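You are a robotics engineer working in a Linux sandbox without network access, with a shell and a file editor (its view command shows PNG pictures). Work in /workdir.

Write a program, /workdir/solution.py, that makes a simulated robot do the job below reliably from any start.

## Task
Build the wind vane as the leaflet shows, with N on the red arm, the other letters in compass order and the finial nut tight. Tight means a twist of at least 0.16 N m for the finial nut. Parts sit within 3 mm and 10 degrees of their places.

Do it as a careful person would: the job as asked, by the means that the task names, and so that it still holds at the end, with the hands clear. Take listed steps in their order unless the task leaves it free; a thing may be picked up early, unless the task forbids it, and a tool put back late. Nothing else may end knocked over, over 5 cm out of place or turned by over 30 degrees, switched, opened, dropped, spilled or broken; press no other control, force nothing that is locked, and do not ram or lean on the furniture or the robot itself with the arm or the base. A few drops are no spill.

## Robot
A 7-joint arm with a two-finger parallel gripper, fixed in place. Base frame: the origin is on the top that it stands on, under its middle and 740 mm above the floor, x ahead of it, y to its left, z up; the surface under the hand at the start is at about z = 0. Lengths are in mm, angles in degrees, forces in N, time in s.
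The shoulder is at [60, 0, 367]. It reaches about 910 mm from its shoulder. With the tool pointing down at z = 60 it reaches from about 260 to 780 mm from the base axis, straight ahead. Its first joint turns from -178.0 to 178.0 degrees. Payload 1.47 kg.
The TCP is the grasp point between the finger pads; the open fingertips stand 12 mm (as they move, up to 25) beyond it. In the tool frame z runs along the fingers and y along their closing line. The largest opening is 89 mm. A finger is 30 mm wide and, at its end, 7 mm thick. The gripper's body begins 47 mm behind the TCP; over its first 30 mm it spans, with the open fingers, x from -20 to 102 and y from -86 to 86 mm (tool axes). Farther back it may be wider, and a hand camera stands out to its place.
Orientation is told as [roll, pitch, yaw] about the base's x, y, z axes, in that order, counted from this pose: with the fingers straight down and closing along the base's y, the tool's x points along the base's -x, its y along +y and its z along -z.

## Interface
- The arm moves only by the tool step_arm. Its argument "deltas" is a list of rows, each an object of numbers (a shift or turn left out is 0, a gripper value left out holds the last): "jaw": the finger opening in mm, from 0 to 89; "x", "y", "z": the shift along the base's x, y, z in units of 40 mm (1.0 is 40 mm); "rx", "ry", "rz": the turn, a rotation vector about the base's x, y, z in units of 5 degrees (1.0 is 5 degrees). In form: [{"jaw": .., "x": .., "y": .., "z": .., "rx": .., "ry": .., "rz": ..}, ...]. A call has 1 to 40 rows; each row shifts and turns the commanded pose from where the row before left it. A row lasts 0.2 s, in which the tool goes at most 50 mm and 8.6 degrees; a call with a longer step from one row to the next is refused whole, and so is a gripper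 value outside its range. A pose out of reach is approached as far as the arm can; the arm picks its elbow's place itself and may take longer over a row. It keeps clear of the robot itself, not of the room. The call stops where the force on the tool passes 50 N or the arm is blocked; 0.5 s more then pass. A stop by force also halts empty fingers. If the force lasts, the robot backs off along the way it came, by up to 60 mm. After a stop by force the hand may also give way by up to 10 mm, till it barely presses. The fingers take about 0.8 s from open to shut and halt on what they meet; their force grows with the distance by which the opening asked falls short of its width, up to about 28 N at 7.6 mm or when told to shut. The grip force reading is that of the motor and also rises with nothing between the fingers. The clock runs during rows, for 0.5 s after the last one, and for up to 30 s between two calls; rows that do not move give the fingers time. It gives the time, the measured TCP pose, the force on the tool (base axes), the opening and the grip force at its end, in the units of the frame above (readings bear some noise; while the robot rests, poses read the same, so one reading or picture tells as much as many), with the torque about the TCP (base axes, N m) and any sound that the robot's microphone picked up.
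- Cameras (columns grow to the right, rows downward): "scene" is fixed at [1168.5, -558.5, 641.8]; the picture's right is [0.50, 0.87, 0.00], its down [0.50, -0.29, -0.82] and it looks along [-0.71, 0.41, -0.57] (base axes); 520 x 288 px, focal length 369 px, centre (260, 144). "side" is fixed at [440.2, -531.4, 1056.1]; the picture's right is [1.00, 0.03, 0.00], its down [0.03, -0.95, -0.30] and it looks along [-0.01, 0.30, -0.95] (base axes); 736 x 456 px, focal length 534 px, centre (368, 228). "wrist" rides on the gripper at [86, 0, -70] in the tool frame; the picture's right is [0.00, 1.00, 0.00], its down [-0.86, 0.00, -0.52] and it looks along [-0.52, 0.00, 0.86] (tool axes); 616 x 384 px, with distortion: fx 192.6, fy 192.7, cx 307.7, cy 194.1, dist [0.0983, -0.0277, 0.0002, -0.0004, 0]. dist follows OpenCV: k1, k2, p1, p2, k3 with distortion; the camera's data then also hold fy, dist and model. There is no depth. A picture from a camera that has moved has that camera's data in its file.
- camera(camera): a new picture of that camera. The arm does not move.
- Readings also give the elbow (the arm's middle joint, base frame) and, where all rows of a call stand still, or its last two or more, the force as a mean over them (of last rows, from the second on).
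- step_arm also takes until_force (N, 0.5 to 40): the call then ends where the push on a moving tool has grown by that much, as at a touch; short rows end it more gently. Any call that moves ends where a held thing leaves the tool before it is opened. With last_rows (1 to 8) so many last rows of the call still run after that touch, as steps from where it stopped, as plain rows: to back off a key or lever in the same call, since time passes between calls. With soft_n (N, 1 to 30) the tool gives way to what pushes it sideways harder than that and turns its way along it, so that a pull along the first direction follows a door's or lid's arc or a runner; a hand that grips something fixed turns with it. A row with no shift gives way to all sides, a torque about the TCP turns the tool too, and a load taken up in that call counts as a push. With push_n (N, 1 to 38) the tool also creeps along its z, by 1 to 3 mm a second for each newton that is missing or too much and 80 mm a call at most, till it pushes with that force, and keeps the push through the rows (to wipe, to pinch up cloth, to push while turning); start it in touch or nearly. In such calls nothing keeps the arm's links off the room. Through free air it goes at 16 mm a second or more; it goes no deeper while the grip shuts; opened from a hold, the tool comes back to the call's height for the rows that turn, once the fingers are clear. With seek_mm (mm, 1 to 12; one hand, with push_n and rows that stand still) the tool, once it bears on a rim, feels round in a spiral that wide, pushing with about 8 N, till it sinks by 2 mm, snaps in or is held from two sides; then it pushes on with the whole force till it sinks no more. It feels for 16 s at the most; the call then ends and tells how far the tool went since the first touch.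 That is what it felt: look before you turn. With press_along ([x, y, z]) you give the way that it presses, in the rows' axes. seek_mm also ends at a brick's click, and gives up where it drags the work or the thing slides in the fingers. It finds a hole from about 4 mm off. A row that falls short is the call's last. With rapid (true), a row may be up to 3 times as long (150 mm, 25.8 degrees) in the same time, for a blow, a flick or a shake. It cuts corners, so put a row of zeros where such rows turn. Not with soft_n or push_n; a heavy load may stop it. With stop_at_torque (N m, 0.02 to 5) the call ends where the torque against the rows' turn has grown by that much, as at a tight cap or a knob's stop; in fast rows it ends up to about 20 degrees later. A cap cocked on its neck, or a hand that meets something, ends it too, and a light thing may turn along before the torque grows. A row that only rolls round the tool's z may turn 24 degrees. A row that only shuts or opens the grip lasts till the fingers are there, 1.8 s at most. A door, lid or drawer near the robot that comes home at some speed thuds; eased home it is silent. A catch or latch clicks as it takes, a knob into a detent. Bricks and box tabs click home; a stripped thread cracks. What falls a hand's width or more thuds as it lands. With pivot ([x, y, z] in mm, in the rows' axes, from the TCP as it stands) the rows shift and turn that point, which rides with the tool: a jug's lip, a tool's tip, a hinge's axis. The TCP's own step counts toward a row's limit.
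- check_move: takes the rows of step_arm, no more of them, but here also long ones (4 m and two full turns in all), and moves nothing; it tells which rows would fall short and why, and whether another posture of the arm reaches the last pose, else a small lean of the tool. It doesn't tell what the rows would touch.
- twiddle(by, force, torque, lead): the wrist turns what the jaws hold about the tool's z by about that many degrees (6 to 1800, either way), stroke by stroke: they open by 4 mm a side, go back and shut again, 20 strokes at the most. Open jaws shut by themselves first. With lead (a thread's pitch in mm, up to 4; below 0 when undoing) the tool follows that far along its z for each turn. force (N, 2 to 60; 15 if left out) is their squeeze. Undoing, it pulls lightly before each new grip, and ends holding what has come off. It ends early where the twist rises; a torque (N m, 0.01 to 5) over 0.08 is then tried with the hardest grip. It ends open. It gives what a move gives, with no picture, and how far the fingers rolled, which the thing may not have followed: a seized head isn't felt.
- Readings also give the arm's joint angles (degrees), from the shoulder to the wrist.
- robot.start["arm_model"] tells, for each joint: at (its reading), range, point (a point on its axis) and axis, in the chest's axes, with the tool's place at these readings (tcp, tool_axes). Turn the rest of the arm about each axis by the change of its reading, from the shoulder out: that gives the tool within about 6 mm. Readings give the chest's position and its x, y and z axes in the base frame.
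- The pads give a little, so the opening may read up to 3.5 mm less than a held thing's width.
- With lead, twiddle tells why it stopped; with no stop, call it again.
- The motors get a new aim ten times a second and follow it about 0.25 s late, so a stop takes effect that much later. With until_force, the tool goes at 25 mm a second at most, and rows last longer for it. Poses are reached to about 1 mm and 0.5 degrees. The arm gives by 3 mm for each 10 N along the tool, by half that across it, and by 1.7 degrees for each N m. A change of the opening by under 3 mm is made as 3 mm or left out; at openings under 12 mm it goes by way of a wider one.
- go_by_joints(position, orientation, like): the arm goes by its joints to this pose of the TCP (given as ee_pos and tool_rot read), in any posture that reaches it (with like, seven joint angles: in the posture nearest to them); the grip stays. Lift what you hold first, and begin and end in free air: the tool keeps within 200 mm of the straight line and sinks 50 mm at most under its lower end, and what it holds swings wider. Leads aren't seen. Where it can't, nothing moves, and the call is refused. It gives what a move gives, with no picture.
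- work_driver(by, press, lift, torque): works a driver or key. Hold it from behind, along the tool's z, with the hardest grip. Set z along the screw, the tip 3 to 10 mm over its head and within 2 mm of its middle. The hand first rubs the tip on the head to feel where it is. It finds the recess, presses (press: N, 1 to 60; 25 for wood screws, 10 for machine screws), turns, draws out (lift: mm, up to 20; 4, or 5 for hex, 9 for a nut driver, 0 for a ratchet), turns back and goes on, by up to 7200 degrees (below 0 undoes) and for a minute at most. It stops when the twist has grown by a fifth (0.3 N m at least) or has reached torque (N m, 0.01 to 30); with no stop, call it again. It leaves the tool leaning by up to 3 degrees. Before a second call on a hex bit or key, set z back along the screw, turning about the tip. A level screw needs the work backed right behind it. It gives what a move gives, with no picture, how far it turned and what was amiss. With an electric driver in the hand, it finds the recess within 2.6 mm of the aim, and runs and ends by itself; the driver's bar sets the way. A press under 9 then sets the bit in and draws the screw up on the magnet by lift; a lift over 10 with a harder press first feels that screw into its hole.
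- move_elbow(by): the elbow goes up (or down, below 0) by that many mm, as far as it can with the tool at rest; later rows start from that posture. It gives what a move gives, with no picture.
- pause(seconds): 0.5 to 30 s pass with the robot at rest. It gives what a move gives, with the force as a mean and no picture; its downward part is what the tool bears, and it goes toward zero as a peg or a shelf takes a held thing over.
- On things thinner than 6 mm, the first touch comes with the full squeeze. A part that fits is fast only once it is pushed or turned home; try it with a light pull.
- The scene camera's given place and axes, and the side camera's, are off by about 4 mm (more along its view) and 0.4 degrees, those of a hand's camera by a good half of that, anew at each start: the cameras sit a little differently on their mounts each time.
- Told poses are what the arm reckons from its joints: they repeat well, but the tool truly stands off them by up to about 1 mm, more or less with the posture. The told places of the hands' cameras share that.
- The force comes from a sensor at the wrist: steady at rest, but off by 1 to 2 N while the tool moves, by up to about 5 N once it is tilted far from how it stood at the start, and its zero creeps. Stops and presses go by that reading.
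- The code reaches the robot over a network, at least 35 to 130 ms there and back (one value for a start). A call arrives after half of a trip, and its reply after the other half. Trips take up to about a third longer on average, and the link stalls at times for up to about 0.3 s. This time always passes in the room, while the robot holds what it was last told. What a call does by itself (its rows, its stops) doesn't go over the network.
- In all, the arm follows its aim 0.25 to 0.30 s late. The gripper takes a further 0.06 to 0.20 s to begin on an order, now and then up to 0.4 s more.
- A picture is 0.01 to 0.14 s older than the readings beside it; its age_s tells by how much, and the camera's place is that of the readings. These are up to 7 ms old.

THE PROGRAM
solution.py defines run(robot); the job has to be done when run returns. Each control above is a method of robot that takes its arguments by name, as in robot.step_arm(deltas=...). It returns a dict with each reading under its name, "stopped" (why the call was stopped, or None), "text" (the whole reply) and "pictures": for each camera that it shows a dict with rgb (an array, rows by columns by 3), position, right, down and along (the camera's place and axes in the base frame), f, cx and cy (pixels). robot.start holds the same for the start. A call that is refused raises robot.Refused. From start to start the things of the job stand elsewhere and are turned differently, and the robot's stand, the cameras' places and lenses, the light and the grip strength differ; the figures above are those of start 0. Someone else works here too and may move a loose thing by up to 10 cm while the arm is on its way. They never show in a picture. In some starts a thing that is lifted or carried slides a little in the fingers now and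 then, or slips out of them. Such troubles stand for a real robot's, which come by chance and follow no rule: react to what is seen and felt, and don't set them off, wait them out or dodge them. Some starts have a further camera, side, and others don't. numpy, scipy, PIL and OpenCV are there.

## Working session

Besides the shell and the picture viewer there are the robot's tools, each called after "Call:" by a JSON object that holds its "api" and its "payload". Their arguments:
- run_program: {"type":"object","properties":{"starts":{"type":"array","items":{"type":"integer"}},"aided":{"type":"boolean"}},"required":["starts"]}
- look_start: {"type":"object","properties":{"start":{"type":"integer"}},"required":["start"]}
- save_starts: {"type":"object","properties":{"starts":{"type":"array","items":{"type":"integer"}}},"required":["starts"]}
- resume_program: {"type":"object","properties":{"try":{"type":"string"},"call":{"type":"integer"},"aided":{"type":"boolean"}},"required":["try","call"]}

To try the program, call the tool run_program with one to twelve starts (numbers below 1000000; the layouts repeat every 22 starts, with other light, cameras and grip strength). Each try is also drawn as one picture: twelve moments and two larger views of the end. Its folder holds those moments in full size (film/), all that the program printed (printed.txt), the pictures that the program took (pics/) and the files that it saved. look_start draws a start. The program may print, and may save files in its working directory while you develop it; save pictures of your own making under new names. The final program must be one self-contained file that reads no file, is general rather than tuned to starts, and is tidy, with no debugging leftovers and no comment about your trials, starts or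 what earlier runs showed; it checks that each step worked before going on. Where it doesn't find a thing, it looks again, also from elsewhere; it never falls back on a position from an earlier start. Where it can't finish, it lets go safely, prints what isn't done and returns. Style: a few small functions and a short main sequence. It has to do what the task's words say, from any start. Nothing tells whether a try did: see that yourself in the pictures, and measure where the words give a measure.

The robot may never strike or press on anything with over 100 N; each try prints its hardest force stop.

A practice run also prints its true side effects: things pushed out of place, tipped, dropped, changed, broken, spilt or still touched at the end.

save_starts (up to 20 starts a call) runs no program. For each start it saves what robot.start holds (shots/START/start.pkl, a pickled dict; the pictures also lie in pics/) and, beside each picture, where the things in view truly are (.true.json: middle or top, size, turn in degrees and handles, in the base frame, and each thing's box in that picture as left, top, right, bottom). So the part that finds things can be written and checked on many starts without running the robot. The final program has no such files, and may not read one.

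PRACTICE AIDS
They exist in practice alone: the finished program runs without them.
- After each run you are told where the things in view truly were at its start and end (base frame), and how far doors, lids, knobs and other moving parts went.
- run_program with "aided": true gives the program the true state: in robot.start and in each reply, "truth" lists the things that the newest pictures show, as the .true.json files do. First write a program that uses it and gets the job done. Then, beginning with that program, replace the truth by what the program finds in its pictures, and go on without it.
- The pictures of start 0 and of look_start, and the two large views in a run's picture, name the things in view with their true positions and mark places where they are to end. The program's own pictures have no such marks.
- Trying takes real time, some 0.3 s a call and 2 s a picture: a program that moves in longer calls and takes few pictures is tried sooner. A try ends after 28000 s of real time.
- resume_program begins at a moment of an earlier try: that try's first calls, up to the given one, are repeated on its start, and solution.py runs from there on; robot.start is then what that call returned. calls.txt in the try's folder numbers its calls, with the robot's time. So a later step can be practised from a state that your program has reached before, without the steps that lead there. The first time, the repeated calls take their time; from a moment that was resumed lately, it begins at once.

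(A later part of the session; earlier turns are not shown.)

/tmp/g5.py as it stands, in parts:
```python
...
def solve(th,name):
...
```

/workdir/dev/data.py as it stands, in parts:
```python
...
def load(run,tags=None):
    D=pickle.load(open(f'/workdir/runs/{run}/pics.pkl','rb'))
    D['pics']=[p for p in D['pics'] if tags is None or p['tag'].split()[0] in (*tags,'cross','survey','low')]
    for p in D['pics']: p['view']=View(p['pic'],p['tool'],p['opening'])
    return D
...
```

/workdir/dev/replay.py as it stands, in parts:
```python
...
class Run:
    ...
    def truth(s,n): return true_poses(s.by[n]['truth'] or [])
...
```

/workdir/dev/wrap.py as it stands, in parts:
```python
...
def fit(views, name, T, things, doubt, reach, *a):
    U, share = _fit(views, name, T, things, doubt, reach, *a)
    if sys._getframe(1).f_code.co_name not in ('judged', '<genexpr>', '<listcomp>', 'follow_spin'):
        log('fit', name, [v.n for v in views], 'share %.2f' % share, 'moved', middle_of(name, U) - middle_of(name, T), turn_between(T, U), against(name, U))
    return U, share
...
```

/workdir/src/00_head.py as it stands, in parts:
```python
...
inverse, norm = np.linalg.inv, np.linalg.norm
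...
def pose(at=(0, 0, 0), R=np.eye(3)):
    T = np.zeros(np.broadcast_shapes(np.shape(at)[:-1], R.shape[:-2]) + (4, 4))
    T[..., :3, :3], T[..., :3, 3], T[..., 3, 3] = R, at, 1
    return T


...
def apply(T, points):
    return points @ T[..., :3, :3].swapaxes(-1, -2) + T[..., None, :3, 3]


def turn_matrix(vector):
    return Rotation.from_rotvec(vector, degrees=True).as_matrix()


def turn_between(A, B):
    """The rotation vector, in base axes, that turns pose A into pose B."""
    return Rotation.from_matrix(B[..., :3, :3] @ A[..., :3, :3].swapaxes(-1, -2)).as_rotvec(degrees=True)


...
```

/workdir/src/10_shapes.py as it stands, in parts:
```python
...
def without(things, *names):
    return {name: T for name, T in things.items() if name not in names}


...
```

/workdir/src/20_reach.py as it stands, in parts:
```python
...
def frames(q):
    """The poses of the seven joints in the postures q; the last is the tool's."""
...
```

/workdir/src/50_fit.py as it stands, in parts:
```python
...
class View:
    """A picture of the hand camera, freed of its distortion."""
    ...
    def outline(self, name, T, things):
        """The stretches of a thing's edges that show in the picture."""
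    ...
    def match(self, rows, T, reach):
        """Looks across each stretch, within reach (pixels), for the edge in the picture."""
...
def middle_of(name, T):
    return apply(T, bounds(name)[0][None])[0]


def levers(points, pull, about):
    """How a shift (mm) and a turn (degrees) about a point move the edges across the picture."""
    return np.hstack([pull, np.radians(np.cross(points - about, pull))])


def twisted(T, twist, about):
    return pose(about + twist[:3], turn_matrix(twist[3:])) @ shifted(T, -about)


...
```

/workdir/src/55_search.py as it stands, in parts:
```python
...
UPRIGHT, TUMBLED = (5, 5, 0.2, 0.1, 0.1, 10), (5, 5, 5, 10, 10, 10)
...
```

View /tmp/a.png

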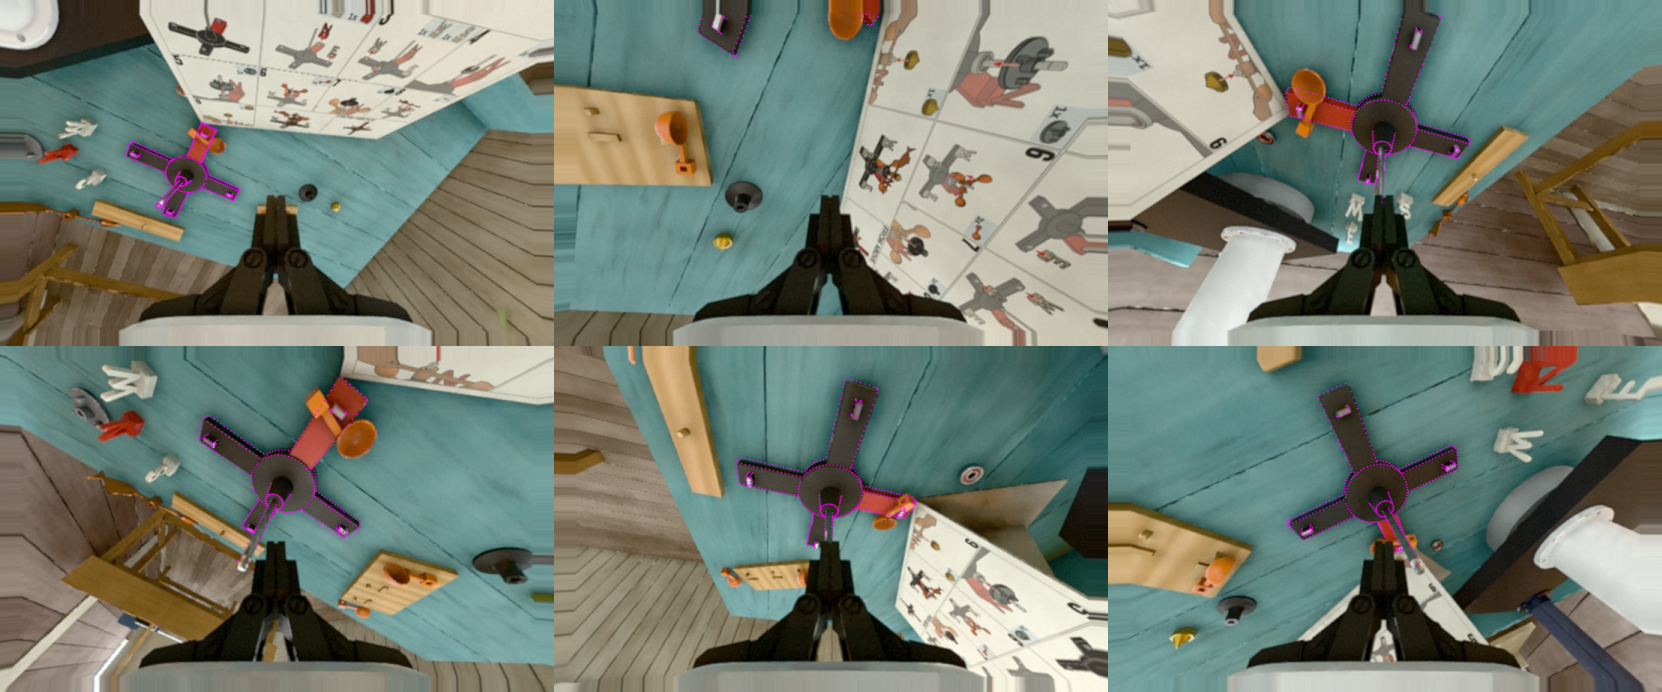

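```bash
cd /workdir && cat > /tmp/c3.py <<'EOF'
exec(open('/workdir/dev/replay.py').read())
def project(self, points):
    local = apply(inverse(self.camera), points)
    u = local[..., :2] / np.maximum(local[..., 2:], 1)
    L = self.lens
    return self.focal * (u * (1 + L[0] + L[3] * np.minimum((u**2).sum(-1, keepdims=True), 4)) + L[1:3]) + self.centre
View.project = project; View.lens = np.zeros(4)
def calib(views, name, T, things, sig, w0=9, n=20):
    told, start, about, twist = [view.camera for view in views], T, middle_of(name, T), np.zeros(16)
    stiffness = np.diag(np.power([10, 10, 0.5, 0.1, 0.1, 5, 3, 3, 6, 0.4, 0.4, 0.4, *sig], -2.))
    for v in views: v.lens = np.zeros(4)
    for width in np.geomspace(w0, 1.1, n):
        normal, pull = stiffness.copy(), -stiffness @ twist
        for view in views:
            found, C = view.match(view.outline(name, T, things), T, width), view.camera
            local = apply(inverse(C), found.points); u = local[:, :2] / local[:, 2:]
            across = (found.pull @ C[:3, :3])[:, :2] * local[:, 2:]
            rad = (across * u).sum(1)
            J = np.hstack([levers(found.points, found.pull, middle_of(name, T)),
                           -levers(found.points, found.pull, C[:3, 3]) @ np.kron(np.eye(2), C[:3, :3]), np.c_[rad, across, rad * (u**2).sum(1)]])
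            weight = found.weight * found.support / (4 * width ** 2)
            normal, pull = normal + J.T * weight @ J, pull + J.T * weight @ found.miss
        twist += np.linalg.solve(normal, pull)
        T, error = twisted(start, twist[:6], about), pose(twist[6:9], turn_matrix(twist[9:12]))
        for view, camera in zip(views, told):
            view.camera = camera @ error; view.lens = twist[12:].copy()
    return twist, T
if __name__=='__main__':
  for name in sys.argv[1:]:
    R=Run(name)
    first=[x for x in R.states if not x['n']][0]; N=max(x['n'] for x in R.states if x['n'] and x['clock']<=first['clock'])
    R.error=pose(); views=[R.view(n) for n in range(1,N+1)]; told=[v.camera for v in views]
    th={}
    for n in range(1,N+1): th.update(R.truth(n))
    things=dict(R.by[N]['things']); T=things['cross']; print(name)
    for sig in ((1e-6,)*4,(.03,1e-6,1e-6,1e-6),(.03,.02,.02,1e-6),(.03,.02,.02,.02)):
        for v,c in zip(views,told): v.camera=c
        t,U=calib(views,'cross',T,things,sig)
        sh=np.array([fit([v],'cross',U,things,[.01]*6,1.2)[1] for v in views])
        print(' ',t[6:9],t[9:12],'lens%',t[12:]*100,'cross err',U[:3,3]-th['cross'][:3,3],'share %.3f'%fit(views,'cross',U,things,[.01]*6,1.2)[1])
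EOF
export OMP_NUM_THREADS=1; (python /tmp/c3.py 026_start4 026_start11 >/tmp/o0 2>&1 & python /tmp/c3.py 026_start2 026_start18 > /tmp/o1 2>&1; wait); cat /tmp/o0 /tmp/o1
```

```text
026_start4
  [ 1.38 -0.45 -9.82] [-0.08 -0.03 -0.01] lens% [-0. -0. -0. -0.] cross err [-0.11  0.91  0.25] share 0.594
  [ 1.4  -0.54 -9.58] [-0.1  -0.03 -0.01] lens% [-0.14 -0.   -0.   -0.  ] cross err [-0.1   0.91  0.26] share 0.594
  [ 0.89 -0.7  -9.59] [-0.01 -0.06 -0.03] lens% [-0.12 -0.31 -0.28 -0.  ] cross err [-0.1   0.96  0.44] share 0.599
  [ 0.89 -0.71 -9.54] [-0.02 -0.06 -0.03] lens% [-0.12 -0.32 -0.27 -0.02] cross err [-0.11  0.97  0.45] share 0.599
026_start11
  [ 1.37 -1.95  2.56] [-0.22  0.16 -0.23] lens% [-0.  0.  0. -0.] cross err [-2.44  1.7  -0.98] share 0.364
  [ 1.14 -2.76  5.22] [-0.3   0.22 -0.26] lens% [-1.03  0.    0.   -0.  ] cross err [-2.5   1.55 -1.5 ] share 0.371
  [ 2.54 -2.42  3.85] [-0.13  0.31 -0.19] lens% [-0.31  0.95 -0.18 -0.  ] cross err [-2.65  1.46 -1.41] share 0.375
  [ 2.53 -2.48  3.97] [-0.18  0.31 -0.2 ] lens% [-0.27  0.94 -0.13 -0.1 ] cross err [-2.63  1.46 -1.31] share 0.376
026_start2
  [-0.13 -2.51 -3.74] [-0.13 -0.29 -0.16] lens% [ 0. -0. -0.  0.] cross err [-0.88 -0.54  0.12] share 0.614
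  [-0.14 -2.48 -4.28] [-0.14 -0.29 -0.16] lens% [ 0.25 -0.   -0.    0.  ] cross err [-0.87 -0.54  0.14] share 0.615
  [-0.89 -2.75 -4.16] [-0.08 -0.32 -0.17] lens% [ 0.18 -0.43 -0.26  0.  ] cross err [-0.84 -0.53  0.3 ] share 0.624
  [-0.89 -2.75 -4.16] [-0.08 -0.32 -0.17] lens% [ 0.18 -0.43 -0.26  0.  ] cross err [-0.84 -0.53  0.3 ] share 0.624
026_start18
  [1.05 1.52 0.75] [ 0.02  0.16 -0.08] lens% [ 0. -0. -0. -0.] cross err [ 0.49 -0.08  0.58] share 0.640
  [1.04 1.52 0.65] [ 0.02  0.16 -0.08] lens% [ 0.05 -0.   -0.   -0.  ] cross err [ 0.49 -0.09  0.57] share 0.640
  [0.52 1.55 0.73] [ 0.01  0.14 -0.09] lens% [ 0.02 -0.3   0.02 -0.  ] cross err [ 0.49 -0.06  0.56] share 0.642
  [0.51 1.67 0.96] [ 0.02  0.13 -0.1 ] lens% [ 0.01 -0.32  0.01 -0.13] cross err [ 0.52 -0.07  0.8 ] share 0.644
```

```bash
cd /workdir && cat > /tmp/c4.py <<'EOF'
__name__='x'
exec(open('/tmp/c3.py').read())
R=Run('026_start11')
first=[x for x in R.states if not x['n']][0]; N=max(x['n'] for x in R.states if x['n'] and x['clock']<=first['clock'])
R.error=pose(); views=[R.view(n) for n in range(1,N+1)]; told=[v.camera for v in views]
th={}
for n in range(1,N+1): th.update(R.truth(n))
things=dict(R.by[N]['things']); T=things['cross']
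for w0,dz in ((20,0),(6,8),(6,-8)):
    for v,c in zip(views,told): v.camera=c@pose(dz*Z)
    t,U=calib(views,'cross',T,things,(1e-6,)*4,w0)
    print(' ',w0,dz,t[6:9],t[9:12],'cross err',U[:3,3]-th['cross'][:3,3],'share %.3f'%fit(views,'cross',U,things,[.01]*6,1.2)[1])
# per view residual pose of the cross
for v,n in zip(views,range(1,N+1)):
    V,s=fit([v],'cross',U,things,(5,5,5,3,3,3),5)
    print(n,'share %.2f'%s,middle_of('cross',V)-middle_of('cross',U),turn_between(U,V),R.by[n]['joints'].round(0), 'age',json.load(open(R.files[n-1]))['age_s'])
EOF
export OMP_NUM_THREADS=1; python /tmp/c4.py
```

```text
  20 0 [ 1.38 -1.98  2.58] [-0.22  0.16 -0.23] cross err [-2.45  1.68 -1.04] share 0.364
  6 8 [ 1.35 -1.94 -5.44] [-0.22  0.16 -0.23] cross err [-2.44  1.71 -0.95] share 0.365
  6 -8 [ 1.36 -1.8  10.13] [-0.22  0.15 -0.24] cross err [-2.44  1.86 -0.68] share 0.366
1 share 0.00 [0. 0. 0.] [0. 0. 0.] [   6.  -26.  -57.  129.  -16.   69. -141.] age 0.034
2 share 0.54 [ 3.15  0.3  -0.32] [-0.08  0.03  0.14] [  25.  -19.  -33.  133.   -2.   64. -143.] age 0.021
3 share 0.54 [ 0.71 -0.18 -1.77] [-0.6  -0.26  0.15] [  46.  -21.  -10.  138.   10.   63. -134.] age 0.046
4 share 0.47 [ 0.15  0.56 -2.03] [-0.23 -0.35 -0.38] [ 29. -59.   8. 155.  13.  96.  99.] age 0.045
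5 share 0.43 [-2.93 -1.13 -1.13] [-1.65 -0.75 -1.12] [ 28. -21.  13. 134.  16.  67.  81.] age 0.041
6 share 0.23 [ 2.97  0.26 -3.12] [ 0.99 -0.14  1.49] [36. 33.  9. 97. -4. 51. 96.] age 0.034
7 share 0.62 [ 0.77 -0.7  -1.15] [-0.17  0.19  0.05] [ 31.  13.   5. 128.   9.  49. 132.] age 0.031
8 share 0.57 [ 1.36 -0.58 -1.14] [-0.49 -0.23  0.29] [ 23. -11.  -3. 160.   7.  50. 152.] age 0.05
9 share 0.50 [ 1.41  3.35 -2.73] [-0.38  0.24  0.4 ] [ 67. -52. -96. 137. 115. -66.  44.] age 0.024
10 share 0.49 [-0.28 -0.3  -1.58] [-0.73  0.45  0.35] [109. -47. -98. 130. 115. -63.  71.] age 0.051
11 share 0.45 [-1.5  -0.92  0.14] [-0.42  0.15  0.44] [ 138.  -64. -107.   94.  124.  -68.  102.] age 0.023
12 share 0.48 [-0.01  0.51 -0.73] [ 0.07 -0.57  0.17] [ 144.  -55. -117.  101.  -62.   50.  -41.] age 0.038
13 share 0.47 [-0.48 -0.91 -1.54] [ 0.18 -0.03  0.17] [118. -48. -91. 136. -54.  79.   2.] age 0.048
14 share 0.54 [ 0.67  0.38 -2.17] [-0.42  0.01  0.22] [103. -31. -74. 155. -62.  60. -88.] age 0.035
15 share 0.50 [ 0.5   2.14 -0.34] [-0.34  0.24  0.13] [  63.   10.  -79.  148. -136.  -33. -113.] age 0.022
16 share 0.47 [-1.14  0.44 -0.17] [-0.28 -0.03  0.05] [  44.   44.  -50.  107. -147.  -65. -136.] age 0.044
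```

```bash
cd /workdir && cat > /tmp/c5.py <<'EOF'
exec(open('/workdir/dev/replay.py').read())
def warp(q,d,full):
    F=frames(q); W=pose()
    for i in range(7):
        tw=d[6*i:6*i+6]
        W=W@F[i]@pose(tw[:3],turn_matrix(tw[3:]))@inverse(F[i])
    return W
def calib(views, objs, things, sig, w0=9, n=20):
    told=[v.told for v in views]; k=len(objs); twist=np.zeros(48+6*k); starts=[things[o] for o in objs]; Ts=list(starts)
    s=np.zeros((7,6))+1e-5
    for i in range(7): s[i,3:]=sig[1]; s[i,5-i%2]=sig[0]; s[i,:3]=sig[2]
    stiffness = np.diag(np.power([3, 3, 6, 0.4, 0.4, 0.4, *s.ravel(), *[10, 10, 0.3, 0.05, 0.05, 5]*k], -2.))
    for v in views: v.camera=v.told
    for width in np.geomspace(w0, 1.1, n):
        normal, pull = stiffness.copy(), -stiffness @ twist
        for view in views:
          for j,name in enumerate(objs):
            T=Ts[j]
            found, C = view.match(view.outline(name, T, things), T, width), view.camera
            if not len(found.miss): continue
            J=np.zeros((len(found.miss),len(twist)))
            J[:,:48]=np.hstack([-levers(found.points, found.pull, A[:3, 3]) @ np.kron(np.eye(2), A[:3, :3]) for A in [C,*frames(view.q)]])
            J[:,48+6*j:54+6*j]=levers(found.points, found.pull, middle_of(name, T))
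            weight = found.weight * found.support / (4 * width ** 2)
            normal, pull = normal + J.T * weight @ J, pull + J.T * weight @ found.miss
        twist += np.linalg.solve(normal, pull)
        Ts=[twisted(S, twist[48+6*j:54+6*j], middle_of(o,S)) for j,(o,S) in enumerate(zip(objs,starts))]; error=pose(twist[:3], turn_matrix(twist[3:6]))
        for view in views: view.camera = warp(view.q,twist[6:48],0) @ view.told @ error
    return twist, Ts
def load(name,extra=0):
    R=Run(name)
    first=[x for x in R.states if not x['n']][0]; N=max(x['n'] for x in R.states if x['n'] and x['clock']<=first['clock'])+extra
    R.error=pose(); views=[R.view(n) for n in range(1,N+1)]
    for v in views: v.told=v.camera; v.q=R.by[v.n]['joints']; v.centre=v.centre-.75
    th={}
    for n in range(1,N+1): th.update(R.truth(n))
    return R,views,dict(first['things']),th
if __name__=='__main__':
  for name in sys.argv[1:]:
    R,views,things,th=load(name); print(name)
    for sig in ((1e-5,1e-5,1e-5),(.2,1e-5,1e-5),(1e-5,1e-5,1),(.2,.1,.5)):
        t,(U,)=calib(views,['cross'],things,sig)
        print(' ',t[:3],t[3:6],'dq',np.array([t[6+6*i+5-i%2] for i in range(7)]),'cross err',U[:3,3]-th['cross'][:3,3],'share %.3f'%fit(views,'cross',U,things,[.01]*6,1.2)[1])
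EOF
export OMP_NUM_THREADS=1; (python /tmp/c5.py 026_start4 026_start11 >/tmp/o0 2>&1 & python /tmp/c5.py 026_start2 026_start18 > /tmp/o1 2>&1; wait); cat /tmp/o0 /tmp/o1
```

```text
026_start4
  [ 0.95 -0.59 -9.82] [ 0.   -0.05 -0.03] dq [-0.  0. -0.  0.  0. -0. -0.] cross err [-0.1   0.97  0.5 ] share 0.598
  [ 1.05 -0.56 -9.89] [-0.01 -0.07 -0.01] dq [-0.01  0.01 -0.01  0.01  0.   -0.02 -0.03] cross err [-0.01  0.74  0.47] share 0.599
  [ 0.95 -1.16 -8.87] [ 0.01 -0.1  -0.03] dq [-0.  0.  0. -0.  0. -0.  0.] cross err [1.1  1.57 0.54] share 0.609
  [ 1.03 -1.12 -9.15] [ 0.01 -0.08 -0.04] dq [-0.01 -0.04  0.01  0.02  0.01 -0.01 -0.  ] cross err [0.94 1.62 0.36] share 0.608
026_start11
  [ 0.78 -1.9   2.71] [-0.07  0.15 -0.22] dq [ 0.  0.  0. -0.  0.  0. -0.] cross err [-2.45  1.74 -1.04] share 0.363
  [-0.28 -1.68  1.12] [-0.12  0.29 -0.23] dq [ 0.    0.08  0.05 -0.2  -0.19  0.23 -0.04] cross err [-0.25  0.2   0.21] share 0.500
  [ 0.19 -0.58  0.61] [-0.09  0.21 -0.28] dq [ 0.  0.  0. -0. -0.  0. -0.] cross err [-0.48 -0.28 -0.92] share 0.487
  [-0.02 -1.72  1.02] [-0.13  0.23 -0.27] dq [ 0.    0.04  0.13 -0.18 -0.09  0.13 -0.1 ] cross err [ 0.24  1.09 -0.8 ] share 0.508
026_start2
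  [-0.58 -2.68 -3.8 ] [-0.06 -0.31 -0.17] dq [-0. -0. -0.  0.  0. -0.  0.] cross err [-0.86 -0.53  0.32] share 0.623
  [-0.49 -3.14 -3.43] [-0.11 -0.32 -0.22] dq [-0.    0.05 -0.01 -0.02  0.07 -0.04  0.01] cross err [-0.58 -0.57 -0.25] share 0.627
  [-0.41 -2.68 -3.41] [-0.02 -0.28 -0.2 ] dq [-0. -0.  0. -0.  0. -0.  0.] cross err [-0.   -0.6  -0.01] share 0.634
  [-0.44 -3.38 -3.  ] [-0.08 -0.27 -0.3 ] dq [-0.01 -0.1   0.04  0.02  0.05 -0.04 -0.02] cross err [ 0.94  0.45 -0.14] share 0.647
026_start18
  [0.6  1.17 0.81] [ 0.07  0.14 -0.09] dq [-0. -0. -0.  0.  0.  0. -0.] cross err [ 0.52 -0.09  0.63] share 0.642
  [0.76 0.98 0.78] [ 0.03  0.1  -0.08] dq [ 0.   -0.01 -0.07 -0.02  0.03  0.02 -0.02] cross err [ 0.84 -0.37  0.86] share 0.646
  [0.58 0.61 1.12] [ 0.08  0.13 -0.11] dq [-0. -0.  0.  0.  0.  0. -0.] cross err [1.36 0.42 0.58] share 0.652
  [0.83 0.55 1.39] [ 0.07  0.11 -0.1 ] dq [-0.   -0.05  0.02 -0.01  0.06  0.06 -0.02] cross err [1.47 0.79 0.6 ] share 0.655
```

```bash
cd /workdir; cat > /tmp/c6.py <<'EOF'
__name__='x'
exec(open('/tmp/c5.py').read())
name=sys.argv[1]
R,views,things,th=load(name,int(sys.argv[2])); ns=len(views)-int(sys.argv[2])
static=[k for k in things if k in ('cross','board','rest','E','S','W','hub','cover','nut','vane','bearing')]
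def evalu(t,label):
    error=pose(t[:3],turn_matrix(t[3:6]))
    for v in views: v.camera=warp(v.q,t[6:48],0)@v.told@error
    out=[];sh=[];errs=[]
    for k in static:
        T,s=fit(views[ns:],k,things[k],without(things,k),UPRIGHT,6); sh.append(s)
        if k in th and s>.25: errs.append(middle_of(k,T)-middle_of(k,th[k]))
    print(label,t[:6],'dq',np.array([t[6+6*i+5-i%2] for i in range(7)]),'\n    later shares',np.array(sh),'mean %.3f'%np.mean(sh),'rms err',np.sqrt(np.mean(np.square(errs),0)),flush=True)
for objs in (['cross'],static):
  for sig in ((1e-5,1e-5,1e-5),(.2,1e-5,1e-5),(.2,.1,.5)):
    t,_=calib(views[:ns],objs,things,sig,n=14); evalu(t,f'{len(objs)} {sig}')
t,_=calib(views,static,things,(.2,1e-5,1e-5),n=12); evalu(t,'ALL')
t,_=calib(views,static,things,(.2,.1,.5),n=12); evalu(t,'ALL+')
EOF
export OMP_NUM_THREADS=1; (timeout 560 python /tmp/c6.py 026_start11 26 >/tmp/o0 2>&1 & timeout 560 python /tmp/c6.py 026_start4 22 > /tmp/o1 2>&1; wait); cat /tmp/o0 /tmp/o1
```

```text
1 (1e-05, 1e-05, 1e-05) [ 0.78 -1.87  2.71 -0.06  0.16 -0.22] dq [ 0.  0.  0. -0.  0.  0. -0.] 
    later shares [0.28 0.39 0.35 0.4  0.34 0.34 0.28 0.42 0.42 0.26 0.39] mean 0.351 rms err [2.16 2.14 1.6 ]
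1 (0.2, 1e-05, 1e-05) [-0.28 -1.7   1.14 -0.12  0.29 -0.23] dq [ 0.    0.07  0.05 -0.2  -0.19  0.23 -0.04] 
    later shares [0.45 0.58 0.52 0.55 0.33 0.57 0.57 0.51 0.57 0.41 0.37] mean 0.493 rms err [0.8  0.76 0.47]
1 (0.2, 0.1, 0.5) [-0.02 -1.72  1.03 -0.13  0.23 -0.27] dq [ 0.    0.04  0.13 -0.18 -0.09  0.13 -0.1 ] 
    later shares [0.45 0.55 0.52 0.52 0.45 0.54 0.56 0.46 0.25 0.43 0.34] mean 0.460 rms err [1.31 1.16 1.13]
11 (1e-05, 1e-05, 1e-05) [ 0.12 -1.32  1.7   0.01  0.22 -0.13] dq [-0.  0.  0. -0. -0.  0. -0.] 
    later shares [0.28 0.39 0.39 0.38 0.33 0.36 0.32 0.43 0.42 0.28 0.38] mean 0.360 rms err [2.03 2.17 1.54]
11 (0.2, 1e-05, 1e-05) [-0.3  -1.92  1.32 -0.13  0.36 -0.43] dq [-0.    0.06  0.09 -0.2  -0.13  0.24  0.16] 
    later shares [0.45 0.58 0.53 0.56 0.33 0.57 0.58 0.49 0.34 0.42 0.44] mean 0.480 rms err [0.82 0.99 0.54]
11 (0.2, 0.1, 0.5) [ 0.12 -2.04  1.09 -0.15  0.19 -0.21] dq [-0.02  0.05  0.11 -0.2  -0.1   0.17 -0.12] 
    later shares [0.46 0.57 0.51 0.54 0.32 0.56 0.54 0.49 0.23 0.42 0.43] mean 0.461 rms err [0.97 1.45 0.89]
ALL [-0.36 -1.91  0.96 -0.17  0.34 -0.39] dq [ 0.01  0.09  0.05 -0.22 -0.15  0.23  0.12] 
    later shares [0.47 0.59 0.53 0.56 0.33 0.59 0.58 0.5  0.6  0.42 0.39] mean 0.505 rms err [0.57 0.72 0.44]
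ALL+ [-0.84 -2.01  0.88 -0.08  0.45 -0.1 ] dq [ 0.01  0.05  0.02 -0.21 -0.12  0.19 -0.04] 
    later shares [0.48 0.6  0.54 0.56 0.32 0.59 0.59 0.54 0.25 0.44 0.33] mean 0.477 rms err [1.4  1.07 0.81]
1 (1e-05, 1e-05, 1e-05) [ 0.95 -0.58 -9.82  0.   -0.05 -0.03] dq [-0.  0. -0.  0.  0. -0. -0.] 
    later shares [0.24 0.61 0.56 0.66 0.55 0.64 0.6  0.46 0.49 0.64 0.73] mean 0.563 rms err [0.65 1.22 1.33]
1 (0.2, 1e-05, 1e-05) [ 1.05 -0.55 -9.89 -0.01 -0.07 -0.01] dq [-0.01  0.01 -0.01  0.01  0.   -0.01 -0.03] 
    later shares [0.24 0.61 0.56 0.67 0.56 0.64 0.6  0.46 0.49 0.64 0.73] mean 0.563 rms err [0.7  1.16 1.31]
1 (0.2, 0.1, 0.5) [ 1.04 -1.11 -9.15  0.01 -0.08 -0.04] dq [-0.01 -0.04  0.01  0.02  0.01 -0.01 -0.  ] 
    later shares [0.24 0.61 0.56 0.65 0.55 0.62 0.57 0.44 0.45 0.62 0.71] mean 0.547 rms err [0.65 1.47 1.23]
11 (1e-05, 1e-05, 1e-05) [ 0.97 -0.55 -9.73  0.02 -0.05 -0.03] dq [-0.  0.  0.  0.  0. -0. -0.] 
    later shares [0.24 0.61 0.56 0.66 0.55 0.64 0.6  0.46 0.48 0.64 0.74] mean 0.563 rms err [0.64 1.25 1.31]
11 (0.2, 1e-05, 1e-05) [ 1.12 -0.47 -9.82  0.02 -0.08 -0.01] dq [-0.03  0.03  0.01 -0.    0.02 -0.03 -0.06] 
    later shares [0.24 0.61 0.57 0.66 0.56 0.64 0.58 0.45 0.48 0.63 0.73] mean 0.559 rms err [0.64 1.16 1.27]
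11 (0.2, 0.1, 0.5) [ 1.04 -1.23 -9.02  0.04 -0.09 -0.04] dq [-0.03 -0.02  0.01  0.03  0.02 -0.06 -0.01] 
    later shares [0.23 0.6  0.58 0.64 0.56 0.64 0.59 0.45 0.45 0.63 0.72] mean 0.553 rms err [1.07 1.74 1.24]
ALL [ 1.22 -0.51 -9.7   0.05 -0.1   0.01] dq [-0.02 -0.01 -0.03 -0.   -0.03 -0.02 -0.03] 
    later shares [0.24 0.62 0.57 0.67 0.56 0.65 0.61 0.46 0.47 0.66 0.74] mean 0.569 rms err [0.5  1.28 1.23]
ALL+ [ 1.02 -0.91 -9.34  0.05 -0.09 -0.11] dq [-0.04  0.01 -0.02  0.03 -0.02 -0.04  0.03] 
    later shares [0.24 0.62 0.58 0.67 0.56 0.66 0.63 0.47 0.45 0.64 0.74] mean 0.570 rms err [1.31 2.05 1.21]
```

```bash
cd /workdir; ls; wc -l src/*.py; cat dev/build.sh
```

```text
dev
pics
runs
shots
solution.py
src
start0
   92 src/00_head.py
   95 src/10_shapes.py
  185 src/20_reach.py
  135 src/30_grips.py
  101 src/35_seats.py
   71 src/40_arm.py
   26 src/45_viewpoints.py
  203 src/50_fit.py
  187 src/55_search.py
  212 src/60_scene.py
  212 src/70_steps.py
   61 src/90_run.py
 1580 total
#!/bin/bash
# usage: build.sh [extra files appended]
cd /workdir; cat src/*.py "$@" > solution.py; python -m py_compile solution.py; rm -rf __pycache__; wc -l solution.py
```

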